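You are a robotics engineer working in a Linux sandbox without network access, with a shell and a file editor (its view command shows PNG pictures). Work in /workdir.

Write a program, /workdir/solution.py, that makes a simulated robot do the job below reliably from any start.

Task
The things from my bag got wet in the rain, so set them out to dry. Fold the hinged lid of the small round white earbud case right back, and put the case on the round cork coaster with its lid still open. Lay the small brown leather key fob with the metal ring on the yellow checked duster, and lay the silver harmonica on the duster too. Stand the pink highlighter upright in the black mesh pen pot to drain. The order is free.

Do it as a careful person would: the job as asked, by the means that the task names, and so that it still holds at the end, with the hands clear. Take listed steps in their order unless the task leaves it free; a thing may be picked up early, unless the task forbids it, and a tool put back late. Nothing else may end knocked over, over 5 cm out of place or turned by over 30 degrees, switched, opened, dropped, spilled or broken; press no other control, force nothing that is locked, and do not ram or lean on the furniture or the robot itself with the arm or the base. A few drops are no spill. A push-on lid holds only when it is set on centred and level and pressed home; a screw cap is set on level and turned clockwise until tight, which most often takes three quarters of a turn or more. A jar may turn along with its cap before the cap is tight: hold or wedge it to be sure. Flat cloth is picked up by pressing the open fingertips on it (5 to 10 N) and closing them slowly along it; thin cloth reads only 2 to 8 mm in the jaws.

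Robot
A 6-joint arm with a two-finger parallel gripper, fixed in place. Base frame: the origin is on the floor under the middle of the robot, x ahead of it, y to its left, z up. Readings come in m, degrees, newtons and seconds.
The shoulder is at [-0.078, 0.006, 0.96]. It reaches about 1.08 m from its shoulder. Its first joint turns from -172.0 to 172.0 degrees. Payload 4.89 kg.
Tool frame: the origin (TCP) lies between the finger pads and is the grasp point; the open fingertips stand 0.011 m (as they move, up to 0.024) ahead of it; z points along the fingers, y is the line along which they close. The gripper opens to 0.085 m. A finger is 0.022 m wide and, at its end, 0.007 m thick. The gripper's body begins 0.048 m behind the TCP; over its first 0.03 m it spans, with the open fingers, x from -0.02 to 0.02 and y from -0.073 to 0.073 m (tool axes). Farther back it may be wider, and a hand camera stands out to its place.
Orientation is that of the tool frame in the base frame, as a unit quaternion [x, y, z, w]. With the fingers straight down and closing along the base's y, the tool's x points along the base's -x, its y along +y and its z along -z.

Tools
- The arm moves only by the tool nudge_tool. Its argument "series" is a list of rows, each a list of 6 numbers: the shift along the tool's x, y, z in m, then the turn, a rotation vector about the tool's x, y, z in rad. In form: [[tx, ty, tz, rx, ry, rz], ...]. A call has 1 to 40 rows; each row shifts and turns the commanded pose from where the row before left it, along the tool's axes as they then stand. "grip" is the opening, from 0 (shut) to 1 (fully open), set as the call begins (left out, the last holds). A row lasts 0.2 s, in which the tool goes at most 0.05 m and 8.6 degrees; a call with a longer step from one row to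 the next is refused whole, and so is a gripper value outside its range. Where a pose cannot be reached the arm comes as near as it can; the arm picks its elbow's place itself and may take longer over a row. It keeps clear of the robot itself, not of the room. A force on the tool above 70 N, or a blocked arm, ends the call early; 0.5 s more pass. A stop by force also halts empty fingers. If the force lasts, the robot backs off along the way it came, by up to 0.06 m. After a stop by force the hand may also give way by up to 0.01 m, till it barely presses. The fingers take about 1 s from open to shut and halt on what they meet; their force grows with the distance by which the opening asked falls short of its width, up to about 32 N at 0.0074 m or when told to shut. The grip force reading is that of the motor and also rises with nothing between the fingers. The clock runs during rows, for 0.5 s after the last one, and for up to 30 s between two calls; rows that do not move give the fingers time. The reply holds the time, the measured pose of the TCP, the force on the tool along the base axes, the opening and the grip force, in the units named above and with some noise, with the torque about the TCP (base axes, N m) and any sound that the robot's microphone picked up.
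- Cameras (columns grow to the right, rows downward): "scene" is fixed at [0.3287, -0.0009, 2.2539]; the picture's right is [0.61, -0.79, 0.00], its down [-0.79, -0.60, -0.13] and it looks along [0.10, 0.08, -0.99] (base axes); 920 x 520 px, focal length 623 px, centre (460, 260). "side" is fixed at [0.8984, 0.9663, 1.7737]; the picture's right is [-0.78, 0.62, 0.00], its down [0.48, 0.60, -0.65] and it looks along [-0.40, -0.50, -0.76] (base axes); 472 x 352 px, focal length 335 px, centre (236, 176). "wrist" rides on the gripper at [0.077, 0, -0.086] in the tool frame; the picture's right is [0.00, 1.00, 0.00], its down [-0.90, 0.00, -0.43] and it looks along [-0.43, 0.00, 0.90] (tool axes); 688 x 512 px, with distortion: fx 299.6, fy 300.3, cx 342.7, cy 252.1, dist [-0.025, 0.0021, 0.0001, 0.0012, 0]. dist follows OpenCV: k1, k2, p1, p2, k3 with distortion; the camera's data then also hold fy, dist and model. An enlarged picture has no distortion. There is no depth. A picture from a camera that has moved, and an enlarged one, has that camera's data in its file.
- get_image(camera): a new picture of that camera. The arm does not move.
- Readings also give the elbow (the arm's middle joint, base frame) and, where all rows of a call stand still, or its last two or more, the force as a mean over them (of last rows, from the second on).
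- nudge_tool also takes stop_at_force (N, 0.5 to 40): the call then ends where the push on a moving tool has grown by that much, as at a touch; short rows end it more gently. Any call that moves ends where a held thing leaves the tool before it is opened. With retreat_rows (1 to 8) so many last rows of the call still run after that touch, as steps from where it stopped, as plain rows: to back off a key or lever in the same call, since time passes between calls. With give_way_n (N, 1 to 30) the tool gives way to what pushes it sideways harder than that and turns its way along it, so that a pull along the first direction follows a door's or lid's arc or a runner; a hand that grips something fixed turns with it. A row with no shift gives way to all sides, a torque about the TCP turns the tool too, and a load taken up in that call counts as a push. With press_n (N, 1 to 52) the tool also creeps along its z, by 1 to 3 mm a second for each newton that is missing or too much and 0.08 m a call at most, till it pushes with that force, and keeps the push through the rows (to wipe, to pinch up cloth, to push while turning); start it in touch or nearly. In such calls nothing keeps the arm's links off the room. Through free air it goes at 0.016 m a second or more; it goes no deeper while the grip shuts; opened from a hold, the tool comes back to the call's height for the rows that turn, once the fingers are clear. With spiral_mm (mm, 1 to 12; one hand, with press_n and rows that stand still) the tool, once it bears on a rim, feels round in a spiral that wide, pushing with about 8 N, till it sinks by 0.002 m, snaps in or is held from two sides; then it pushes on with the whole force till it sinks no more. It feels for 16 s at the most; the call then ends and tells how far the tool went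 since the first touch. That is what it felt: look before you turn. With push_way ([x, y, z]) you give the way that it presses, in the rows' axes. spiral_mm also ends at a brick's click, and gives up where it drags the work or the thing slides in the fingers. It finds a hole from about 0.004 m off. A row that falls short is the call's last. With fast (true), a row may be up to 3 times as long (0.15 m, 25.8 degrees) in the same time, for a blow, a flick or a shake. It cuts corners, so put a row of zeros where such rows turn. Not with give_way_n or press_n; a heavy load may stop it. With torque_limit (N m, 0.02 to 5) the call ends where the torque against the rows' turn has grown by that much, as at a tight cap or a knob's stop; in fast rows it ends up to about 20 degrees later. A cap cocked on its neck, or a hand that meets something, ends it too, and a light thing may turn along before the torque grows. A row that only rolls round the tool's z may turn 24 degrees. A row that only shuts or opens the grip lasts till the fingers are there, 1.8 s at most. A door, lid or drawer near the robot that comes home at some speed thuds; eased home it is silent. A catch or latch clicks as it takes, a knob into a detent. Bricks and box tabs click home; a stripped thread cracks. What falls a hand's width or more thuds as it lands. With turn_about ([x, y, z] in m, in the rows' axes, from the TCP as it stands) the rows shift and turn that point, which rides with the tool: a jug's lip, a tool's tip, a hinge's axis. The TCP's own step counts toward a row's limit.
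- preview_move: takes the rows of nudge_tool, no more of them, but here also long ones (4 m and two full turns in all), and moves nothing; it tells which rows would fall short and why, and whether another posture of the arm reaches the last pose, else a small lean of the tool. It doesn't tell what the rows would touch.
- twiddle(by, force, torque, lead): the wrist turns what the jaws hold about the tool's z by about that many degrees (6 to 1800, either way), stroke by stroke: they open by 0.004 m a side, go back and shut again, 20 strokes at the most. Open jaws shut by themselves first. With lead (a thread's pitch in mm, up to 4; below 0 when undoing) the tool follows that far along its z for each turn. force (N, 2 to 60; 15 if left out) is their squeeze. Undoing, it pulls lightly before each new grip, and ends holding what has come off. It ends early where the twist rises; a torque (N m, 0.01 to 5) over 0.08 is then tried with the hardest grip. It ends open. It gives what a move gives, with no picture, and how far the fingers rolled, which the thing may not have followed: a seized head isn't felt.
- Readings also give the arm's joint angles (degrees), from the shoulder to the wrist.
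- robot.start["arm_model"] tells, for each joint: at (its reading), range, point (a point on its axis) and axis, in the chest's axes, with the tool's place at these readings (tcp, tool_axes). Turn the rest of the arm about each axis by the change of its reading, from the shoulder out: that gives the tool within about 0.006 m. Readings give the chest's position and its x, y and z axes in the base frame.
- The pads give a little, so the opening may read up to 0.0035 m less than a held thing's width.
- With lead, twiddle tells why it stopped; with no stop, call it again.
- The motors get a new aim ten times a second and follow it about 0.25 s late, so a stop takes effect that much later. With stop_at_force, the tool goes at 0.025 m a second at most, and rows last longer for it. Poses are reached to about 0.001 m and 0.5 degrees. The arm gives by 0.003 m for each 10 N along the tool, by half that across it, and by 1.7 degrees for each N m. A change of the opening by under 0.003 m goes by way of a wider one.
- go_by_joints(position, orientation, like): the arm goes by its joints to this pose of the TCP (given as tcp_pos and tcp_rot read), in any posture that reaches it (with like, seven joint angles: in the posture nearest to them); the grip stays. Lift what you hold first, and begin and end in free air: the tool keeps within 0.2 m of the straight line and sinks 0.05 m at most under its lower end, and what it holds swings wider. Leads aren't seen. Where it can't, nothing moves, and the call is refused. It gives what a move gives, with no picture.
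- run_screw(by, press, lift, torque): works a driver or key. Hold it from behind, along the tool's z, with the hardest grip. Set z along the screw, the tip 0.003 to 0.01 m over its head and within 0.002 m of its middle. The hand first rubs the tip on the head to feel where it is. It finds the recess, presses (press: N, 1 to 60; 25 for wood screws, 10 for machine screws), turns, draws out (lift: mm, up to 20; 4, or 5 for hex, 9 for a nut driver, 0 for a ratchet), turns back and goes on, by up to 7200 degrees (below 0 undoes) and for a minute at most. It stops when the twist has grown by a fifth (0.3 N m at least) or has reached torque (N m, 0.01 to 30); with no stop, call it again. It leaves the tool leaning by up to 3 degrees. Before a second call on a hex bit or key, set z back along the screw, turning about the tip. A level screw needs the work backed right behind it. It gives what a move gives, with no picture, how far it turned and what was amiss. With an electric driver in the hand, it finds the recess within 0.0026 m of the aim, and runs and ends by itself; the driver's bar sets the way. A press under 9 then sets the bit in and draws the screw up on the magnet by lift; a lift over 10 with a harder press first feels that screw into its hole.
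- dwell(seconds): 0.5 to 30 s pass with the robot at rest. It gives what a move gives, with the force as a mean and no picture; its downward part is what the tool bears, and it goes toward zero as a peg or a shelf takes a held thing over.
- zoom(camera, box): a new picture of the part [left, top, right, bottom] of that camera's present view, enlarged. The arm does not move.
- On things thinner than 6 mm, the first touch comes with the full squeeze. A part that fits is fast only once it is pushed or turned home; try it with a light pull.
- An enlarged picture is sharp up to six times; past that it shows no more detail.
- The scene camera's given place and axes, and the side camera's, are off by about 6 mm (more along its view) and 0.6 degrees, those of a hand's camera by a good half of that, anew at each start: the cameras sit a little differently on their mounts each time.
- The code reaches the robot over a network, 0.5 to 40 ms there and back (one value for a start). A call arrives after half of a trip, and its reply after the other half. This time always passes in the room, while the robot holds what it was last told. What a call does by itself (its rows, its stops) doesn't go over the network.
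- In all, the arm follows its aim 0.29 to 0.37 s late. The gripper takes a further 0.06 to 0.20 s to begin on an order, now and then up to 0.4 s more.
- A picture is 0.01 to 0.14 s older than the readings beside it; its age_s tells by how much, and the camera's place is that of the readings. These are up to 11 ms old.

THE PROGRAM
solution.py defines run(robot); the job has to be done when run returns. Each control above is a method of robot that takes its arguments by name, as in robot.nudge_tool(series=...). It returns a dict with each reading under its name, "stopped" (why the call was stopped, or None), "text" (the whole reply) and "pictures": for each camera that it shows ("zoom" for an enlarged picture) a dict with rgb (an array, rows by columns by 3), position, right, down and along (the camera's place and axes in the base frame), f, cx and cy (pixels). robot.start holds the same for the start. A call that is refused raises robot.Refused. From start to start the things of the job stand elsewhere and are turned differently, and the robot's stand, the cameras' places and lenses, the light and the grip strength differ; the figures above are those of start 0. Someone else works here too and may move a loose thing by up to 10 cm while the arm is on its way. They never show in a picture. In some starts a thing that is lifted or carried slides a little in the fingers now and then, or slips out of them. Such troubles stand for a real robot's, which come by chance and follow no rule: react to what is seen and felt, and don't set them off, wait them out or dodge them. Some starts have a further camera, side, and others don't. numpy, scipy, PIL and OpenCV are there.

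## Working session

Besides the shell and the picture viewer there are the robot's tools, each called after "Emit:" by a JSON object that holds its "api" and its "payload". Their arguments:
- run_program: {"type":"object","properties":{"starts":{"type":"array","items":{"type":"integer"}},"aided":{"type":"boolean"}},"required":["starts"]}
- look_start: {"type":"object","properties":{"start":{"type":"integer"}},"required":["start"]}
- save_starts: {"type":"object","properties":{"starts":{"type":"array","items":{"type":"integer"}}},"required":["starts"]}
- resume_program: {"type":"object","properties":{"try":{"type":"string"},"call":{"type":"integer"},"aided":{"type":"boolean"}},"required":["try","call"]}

Start 0 reads:
t: 0.0
tcp_pos: [-0.0531, 0.5042, 1.0708]
tcp_rot: [0.0, 1.0, 0.0, 0.0]
wrist_force: [0.2, 1.1, -0.3]
torque: [-0.02, -0.02, -0.02]
width: 0.0849
finger_force: 0.0
joint angles: [87.6, 1.9, 0.0, 98.7, 100.6, 90.0, 87.6]
elbow: [0.0544, 0.013, 1.3861]
chest position: [-0.0001, 0.0001, 0.9601]
chest axes: [[1.0, 0.0, 0.0], [0.0, 1.0, 0.0], [0.0, 0.0, 1.0]]
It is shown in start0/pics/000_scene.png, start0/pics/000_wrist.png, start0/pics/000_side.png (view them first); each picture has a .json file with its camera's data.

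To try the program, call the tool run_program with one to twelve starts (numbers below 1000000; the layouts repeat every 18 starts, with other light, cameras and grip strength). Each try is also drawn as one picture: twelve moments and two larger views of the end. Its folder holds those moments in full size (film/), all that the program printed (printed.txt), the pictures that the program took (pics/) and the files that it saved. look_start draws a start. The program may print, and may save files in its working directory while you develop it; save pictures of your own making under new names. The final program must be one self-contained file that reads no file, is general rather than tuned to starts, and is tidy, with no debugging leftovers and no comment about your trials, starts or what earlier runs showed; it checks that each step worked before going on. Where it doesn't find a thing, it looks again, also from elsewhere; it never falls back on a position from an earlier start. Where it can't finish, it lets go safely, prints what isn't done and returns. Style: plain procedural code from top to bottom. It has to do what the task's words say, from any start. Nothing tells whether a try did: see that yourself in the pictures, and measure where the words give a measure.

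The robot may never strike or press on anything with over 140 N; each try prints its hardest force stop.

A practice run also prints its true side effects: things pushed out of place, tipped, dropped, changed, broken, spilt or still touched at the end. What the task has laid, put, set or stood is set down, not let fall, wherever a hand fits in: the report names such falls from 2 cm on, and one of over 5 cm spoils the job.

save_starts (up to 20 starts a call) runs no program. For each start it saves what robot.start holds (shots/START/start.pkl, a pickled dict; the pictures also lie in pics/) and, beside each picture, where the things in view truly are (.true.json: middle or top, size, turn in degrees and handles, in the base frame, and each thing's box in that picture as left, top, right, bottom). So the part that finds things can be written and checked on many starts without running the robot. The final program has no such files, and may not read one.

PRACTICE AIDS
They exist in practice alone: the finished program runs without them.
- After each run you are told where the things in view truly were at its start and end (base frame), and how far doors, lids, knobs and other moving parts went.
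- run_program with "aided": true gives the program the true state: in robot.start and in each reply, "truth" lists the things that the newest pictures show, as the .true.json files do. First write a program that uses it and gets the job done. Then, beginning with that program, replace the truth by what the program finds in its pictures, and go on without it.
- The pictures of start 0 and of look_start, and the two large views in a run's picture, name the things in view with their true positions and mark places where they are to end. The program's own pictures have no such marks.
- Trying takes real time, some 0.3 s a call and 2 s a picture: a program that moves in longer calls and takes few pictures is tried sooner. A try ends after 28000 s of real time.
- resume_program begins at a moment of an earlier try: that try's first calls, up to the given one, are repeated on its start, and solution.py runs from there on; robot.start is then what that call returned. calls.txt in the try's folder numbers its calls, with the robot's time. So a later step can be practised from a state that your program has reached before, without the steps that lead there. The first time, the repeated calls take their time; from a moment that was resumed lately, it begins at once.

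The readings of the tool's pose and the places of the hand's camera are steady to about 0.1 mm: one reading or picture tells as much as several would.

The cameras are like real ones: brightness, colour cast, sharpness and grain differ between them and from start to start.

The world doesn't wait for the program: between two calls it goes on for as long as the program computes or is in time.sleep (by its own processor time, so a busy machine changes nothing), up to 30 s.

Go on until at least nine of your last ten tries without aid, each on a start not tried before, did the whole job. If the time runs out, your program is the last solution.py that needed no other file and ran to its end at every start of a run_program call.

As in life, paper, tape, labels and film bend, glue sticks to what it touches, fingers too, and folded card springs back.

```bash
cd /workdir; ls -laR . | head -50; nproc; free -g; python3 -c "import cv2, scipy, numpy; print(cv2.__version__, scipy.__version__, numpy.__version__)"; for f in start0/pics/*.json; do echo $f; cat $f; echo; done
```

```text
.:
total 16
drwxr-xr-x  4 agent agent 4096 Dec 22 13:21 .
drwxr-xr-x 22 root  root  4096 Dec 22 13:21 ..
drwxr-xr-x  2 agent agent 4096 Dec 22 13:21 pics
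drwxr-xr-x  3 agent agent 4096 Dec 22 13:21 start0

./pics:
total 8
drwxr-xr-x 2 agent agent 4096 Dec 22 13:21 .
drwxr-xr-x 4 agent agent 4096 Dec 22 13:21 ..

./start0:
total 12
drwxr-xr-x 3 agent agent 4096 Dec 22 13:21 .
drwxr-xr-x 4 agent agent 4096 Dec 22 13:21 ..
drwxr-xr-x 2 agent agent 4096 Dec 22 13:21 pics

./start0/pics:
total 1484
drwxr-xr-x 2 agent agent   4096 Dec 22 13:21 .
drwxr-xr-x 3 agent agent   4096 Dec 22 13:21 ..
-rw-r--r-- 1 agent agent    198 Jan  1  1970 000_scene.json
-rw-r--r-- 1 agent agent 753470 Jan  1  1970 000_scene.png
-rw-r--r-- 1 agent agent    198 Jan  1  1970 000_side.json
-rw-r--r-- 1 agent agent 277906 Jan  1  1970 000_side.png
-rw-r--r-- 1 agent agent    270 Jan  1  1970 000_wrist.json
-rw-r--r-- 1 agent agent 465414 Jan  1  1970 000_wrist.png
2
               total        used        free      shared  buff/cache   available
Mem:               3           0           3           0           0           3
Swap:              0           0           0
4.12.0 1.16.1 2.3.5
start0/pics/000_scene.json
{"position": [0.3287, -0.0009, 2.2539], "right": [0.6093, -0.7929, 0.0], "down": [-0.7865, -0.6044, -0.1266], "along": [0.1003, 0.0771, -0.992], "f": 622.8, "cx": 460.0, "cy": 260.0, "age_s": 0.077}
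start0/pics/000_side.json
{"position": [0.8984, 0.9663, 1.7737], "right": [-0.7816, 0.6238, 0.0], "down": [0.4763, 0.5968, -0.6457], "along": [-0.4028, -0.5047, -0.7636], "f": 334.7, "cx": 236.0, "cy": 176.0, "age_s": 0.089}
start0/pics/000_wrist.json
{"position": [-0.1298, 0.5048, 1.1569], "right": [-0.001, 1.0, 0.0005], "down": [0.9018, 0.0007, 0.432], "along": [0.432, 0.0008, -0.9018], "f": 299.6, "cx": 342.7, "cy": 252.1, "fy": 300.3, "dist": [-0.025, 0.0021, 0.0001, 0.0012, 0], "model": "radial", "age_s": 0.038}
```

View /workdir/start0/pics/000_scene.png

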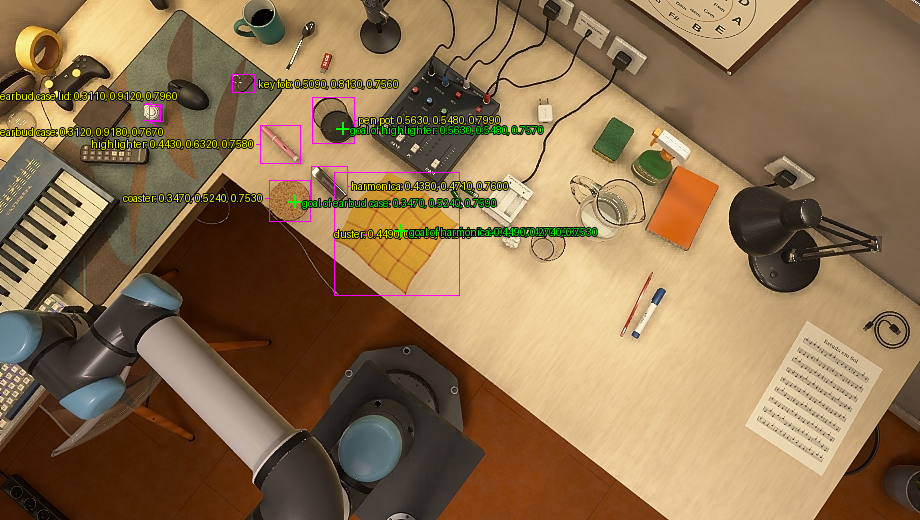

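View /workdir/start0/pics/000_wrist.png

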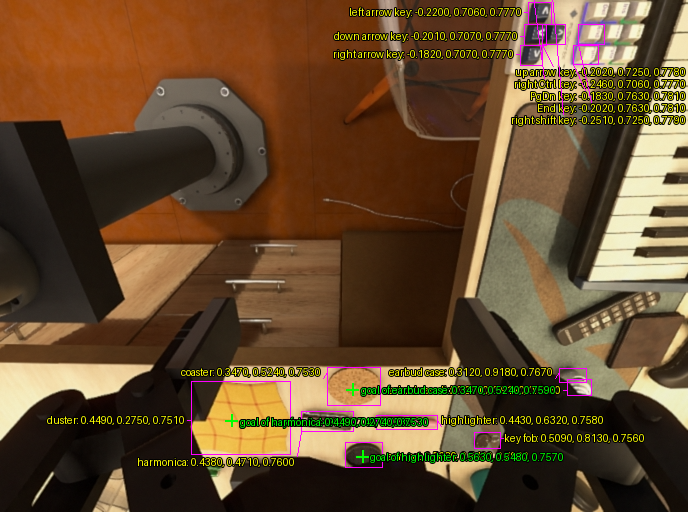

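View /workdir/start0/pics/000_side.png

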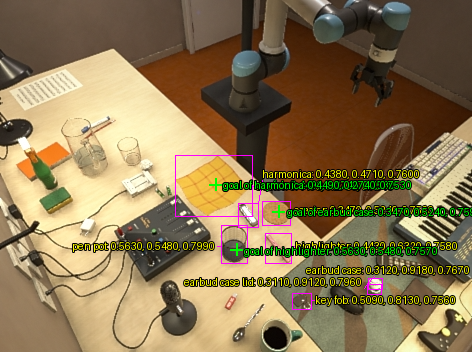

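Emit:
{"api": "save_starts", "payload": {"starts": [0,1,2,3,4,5,6,7,8,9,10,11,12,13,14,15,16,17]}}

```text
shots/0: start.pkl, pics/000_scene.true.json, pics/000_wrist.true.json, pics/000_side.true.json
shots/1: start.pkl, pics/000_scene.true.json, pics/000_wrist.true.json, pics/000_side.true.json
shots/2: start.pkl, pics/000_scene.true.json, pics/000_wrist.true.json, pics/000_side.true.json
shots/3: start.pkl, pics/000_scene.true.json, pics/000_wrist.true.json, pics/000_side.true.json
shots/4: start.pkl, pics/000_scene.true.json, pics/000_wrist.true.json, pics/000_side.true.json
shots/5: start.pkl, pics/000_scene.true.json, pics/000_wrist.true.json, pics/000_side.true.json
shots/6: start.pkl, pics/000_scene.true.json, pics/000_wrist.true.json, pics/000_side.true.json
shots/7: start.pkl, pics/000_scene.true.json, pics/000_wrist.true.json, pics/000_side.true.json
shots/8: start.pkl, pics/000_scene.true.json, pics/000_wrist.true.json, pics/000_side.true.json
shots/9: start.pkl, pics/000_scene.true.json, pics/000_wrist.true.json, pics/000_side.true.json
shots/10: start.pkl, pics/000_scene.true.json, pics/000_wrist.true.json, pics/000_side.true.json
shots/11: start.pkl, pics/000_scene.true.json, pics/000_wrist.true.json, pics/000_side.true.json
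shots/12: start.pkl, pics/000_scene.true.json, pics/000_wrist.true.json, pics/000_side.true.json
shots/13: start.pkl, pics/000_scene.true.json, pics/000_wrist.true.json, pics/000_side.true.json
shots/14: start.pkl, pics/000_scene.true.json, pics/000_wrist.true.json, pics/000_side.true.json
shots/15: start.pkl, pics/000_scene.true.json, pics/000_wrist.true.json, pics/000_side.true.json
shots/16: start.pkl, pics/000_scene.true.json, pics/000_wrist.true.json, pics/000_side.true.json
shots/17: start.pkl, pics/000_scene.true.json, pics/000_wrist.true.json, pics/000_side.true.json
```

```bash
cd /workdir; ls -la shots/0 shots/0/pics; cat shots/0/pics/000_scene.true.json; echo; python3 -c "
import pickle
s=pickle.load(open('shots/0/start.pkl','rb'))
for k,v in s.items():
    if k=='pictures':
        for c,p in v.items(): print(c,{a:(b if a!='rgb' else b.shape) for a,b in p.items()})
    else: print(k,v)
"; pip list 2>/dev/null; which gcc g++ cc
```

```text
shots/0:
total 2936
drwxr-xr-x  3 agent agent    4096 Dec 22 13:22 .
drwxr-xr-x 20 agent agent    4096 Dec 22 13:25 ..
drwxr-xr-x  2 agent agent    4096 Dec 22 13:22 pics
-rw-r--r--  1 agent agent 2993556 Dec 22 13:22 start.pkl

shots/0/pics:
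total 1492
drwxr-xr-x 2 agent agent   4096 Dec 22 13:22 .
drwxr-xr-x 3 agent agent   4096 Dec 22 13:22 ..
-rw-r--r-- 1 agent agent    198 Jan  1  1970 000_scene.json
-rw-r--r-- 1 agent agent 757775 Jan  1  1970 000_scene.png
-rw-r--r-- 1 agent agent   3065 Jan  1  1970 000_scene.true.json
-rw-r--r-- 1 agent agent    198 Jan  1  1970 000_side.json
-rw-r--r-- 1 agent agent 274156 Jan  1  1970 000_side.png
-rw-r--r-- 1 agent agent   3068 Jan  1  1970 000_side.true.json
-rw-r--r-- 1 agent agent    270 Jan  1  1970 000_wrist.json
-rw-r--r-- 1 agent agent 455217 Jan  1  1970 000_wrist.png
-rw-r--r-- 1 agent agent   3285 Jan  1  1970 000_wrist.true.json
{"time_s": 0.0, "things": [{"name": "earbud case lid", "centre": [0.311, 0.912, 0.796], "handles": [[0.313, 0.93, 0.802]], "moves": "turns", "axis": [0.99, -0.1, 0.0], "pivot": [0.31, 0.899, 0.78], "now": 29.7, "shut_open": [0.0, 105.0], "box": [143, 104, 160, 120]}, {"name": "earbud case", "centre": [0.312, 0.918, 0.767], "size": [0.038, 0.038, 0.027], "yaw": 174.0, "tilt": 0, "foot_top_z": [0.753, 0.78], "box": [149, 106, 163, 121]}, {"name": "coaster", "centre": [0.347, 0.524, 0.753], "size": [0.1, 0.1, 0.006], "yaw": -7.0, "tilt": 0, "foot_top_z": [0.75, 0.756], "box": [269, 180, 310, 221]}, {"name": "key fob", "centre": [0.509, 0.813, 0.756], "size": [0.046, 0.053, 0.008], "yaw": 179.0, "tilt": 1, "foot_top_z": [0.751, 0.76], "box": [232, 74, 254, 92]}, {"name": "duster", "centre": [0.449, 0.275, 0.751], "corners": [[0.551, 0.379, 0.753], [0.336, 0.375, 0.752], [0.338, 0.155, 0.751], [0.553, 0.16, 0.753]], "top_z": 0.754, "own_corners": [[0.338, 0.155, 0.751], [0.553, 0.16, 0.753], [0.551, 0.379, 0.753], [0.336, 0.375, 0.752]], "lies_open": 1.0, "box": [334, 172, 459, 295]}, {"name": "harmonica", "centre": [0.438, 0.471, 0.76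], "size": [0.102, 0.028, 0.021], "yaw": 83.0, "tilt": 0, "foot_top_z": [0.75, 0.771], "box": [311, 166, 347, 202]}, {"name": "highlighter", "centre": [0.443, 0.632, 0.758], "size": [0.122, 0.017, 0.017], "yaw": 84.0, "tilt": 0, "foot_top_z": [0.75, 0.767], "box": [260, 125, 300, 163]}, {"name": "pen pot", "centre": [0.563, 0.548, 0.799], "size": [0.08, 0.08, 0.098], "yaw": 53.0, "tilt": 0, "foot_top_z": [0.75, 0.848], "box": [312, 97, 354, 143]}, {"name": "right arrow key", "centre": [-0.182, 0.707, 0.777], "handles": [[-0.183, 0.707, 0.782]], "moves": "slides", "axis": [0.0, 0.08, -1.0], "now": -0.0, "shut_open": [0.0, 0.004]}, {"name": "down arrow key", "centre": [-0.201, 0.707, 0.777], "handles": [[-0.201, 0.707, 0.782]], "moves": "slides", "axis": [0.0, 0.08, -1.0], "now": -0.0, "shut_open": [0.0, 0.004]}, {"name": "left arrow key", "centre": [-0.22, 0.706, 0.777], "handles": [[-0.22, 0.707, 0.782]], "moves": "slides", "axis": [0.0, 0.08, -1.0], "now": -0.0, "shut_open": [0.0, 0.004]}, {"name": "up arrow key", "centre": [-0.202, 0.725, 0.778], "handles": [[-0.202, 0.726, 0.784]], "moves": "slides", "axis": [0.0, 0.08, -1.0], "now": -0.0, "shut_open": [0.0, 0.004]}, {"name": "right Ctrl key", "centre": [-0.246, 0.706, 0.777], "handles": [[-0.246, 0.706, 0.782]], "moves": "slides", "axis": [0.0, 0.08, -1.0], "now": -0.0, "shut_open": [0.0, 0.004]}, {"name": "PgDn key", "centre": [-0.183, 0.763, 0.781], "handles": [[-0.183, 0.764, 0.787]], "moves": "slides", "axis": [0.0, 0.08, -1.0], "now": -0.0, "shut_open": [0.0, 0.004]}, {"name": "End key", "centre": [-0.202, 0.763, 0.781], "handles": [[-0.202, 0.763, 0.787]], "moves": "slides", "axis": [0.0, 0.08, -1.0], "now": -0.0, "shut_open": [0.0, 0.004]}, {"name": "right shift key", "centre": [-0.251, 0.725, 0.779], "handles":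 [[-0.251, 0.725, 0.784]], "moves": "slides", "axis": [0.0, 0.08, -1.0], "now": -0.0, "shut_open": [0.0, 0.004]}]}
stopped None
text t: 0.0
tcp_pos: [-0.0531, 0.5042, 1.0708]
tcp_rot: [0.0, 1.0, 0.0, 0.0]
wrist_force: [0.2, 1.1, -0.3]
torque: [-0.02, -0.02, -0.02]
width: 0.0849
finger_force: 0.0
joint angles: [87.6, 1.9, 0.0, 98.7, 100.6, 90.0, 87.6]
elbow: [0.0544, 0.013, 1.3861]
chest position: [-0.0001, 0.0001, 0.9601]
chest axes: [[1.0, 0.0, 0.0], [0.0, 1.0, 0.0], [0.0, 0.0, 1.0]]
t 0.0
tcp_pos [-0.0531, 0.5042, 1.0708]
tcp_rot [0.0, 1.0, 0.0, 0.0]
wrist_force [0.2, 1.1, -0.3]
torque [-0.02, -0.02, -0.02]
width 0.0849
finger_force 0.0
joint angles [87.6, 1.9, 0.0, 98.7, 100.6, 90.0, 87.6]
elbow [0.0544, 0.013, 1.3861]
chest position [-0.0001, 0.0001, 0.9601]
chest axes [[1.0, 0.0, 0.0], [0.0, 1.0, 0.0], [0.0, 0.0, 1.0]]
scene {'position': array([ 3.2870e-01, -9.0000e-04,  2.2539e+00]), 'right': array([ 0.6093, -0.7929,  0.    ]), 'down': array([-0.7865, -0.6044, -0.1266]), 'along': array([ 0.1003,  0.0771, -0.992 ]), 'f': 622.8, 'cx': 460.0, 'cy': 260.0, 'age_s': 0.077, 'rgb': (520, 920, 3)}
wrist {'position': array([-0.1298,  0.5048,  1.1569]), 'right': array([-1.e-03,  1.e+00,  5.e-04]), 'down': array([9.018e-01, 7.000e-04, 4.320e-01]), 'along': array([ 4.320e-01,  8.000e-04, -9.018e-01]), 'f': 299.6, 'cx': 342.7, 'cy': 252.1, 'fy': 300.3, 'dist': array([-0.025 ,  0.0021,  0.0001,  0.0012,  0.    ]), 'model': 'radial', 'age_s': 0.038, 'rgb': (512, 688, 3)}
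side {'position': array([0.8984, 0.9663, 1.7737]), 'right': array([-0.7816,  0.6238,  0.    ]), 'down': array([ 0.4763,  0.5968, -0.6457]), 'along': array([-0.4028, -0.5047, -0.7636]), 'f': 334.7, 'cx': 236.0, 'cy': 176.0, 'age_s': 0.089, 'rgb': (352, 472, 3)}
arm_model {'at': [87.63, 1.86, 0.0, 98.72, 100.61, 90.03, 87.61], 'range': [[-170.0, 170.0], [-95.0, 112.0], [0.0, 0.0], [2.0, 164.0], [-66.0, 273.0], [-170.0, 170.0], [-175.0, 175.0]], 'point': [[0.06, 0.0, 0.0], [-0.0779, 0.0057, 0.0], [-0.0779, 0.0057, 0.0], [0.0536, 0.0141, 0.4248], [0.0695, 0.3991, 0.3528], [-0.0574, 0.4043, 0.3528], [-0.0532, 0.5043, 0.2529]], 'axis': [[0.0, 0.0, 1.0], [-0.9991, 0.0413, 0.0], [0.0, 0.0, 0.0], [-0.9991, 0.0413, 0.0], [0.9991, -0.0413, 0.0], [-0.0413, -0.9991, -0.0007], [0.0006, 0.0006, -1.0]], 'slides': [False, False, False, False, False, False, False], 'tcp': [-0.0531, 0.5044, 0.1109], 'tool_axes': [[-1.0, -0.0004, -0.0006], [-0.0004, 1.0, 0.0006], [0.0006, 0.0006, -1.0]]}which: no gcc in (/usr/local/sbin:/usr/local/bin:/usr/sbin:/usr/bin:/sbin:/bin)
which: no g++ in (/usr/local/sbin:/usr/local/bin:/usr/sbin:/usr/bin:/sbin:/bin)
which: no cc in (/usr/local/sbin:/usr/local/bin:/usr/sbin:/usr/bin:/sbin:/bin)
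```

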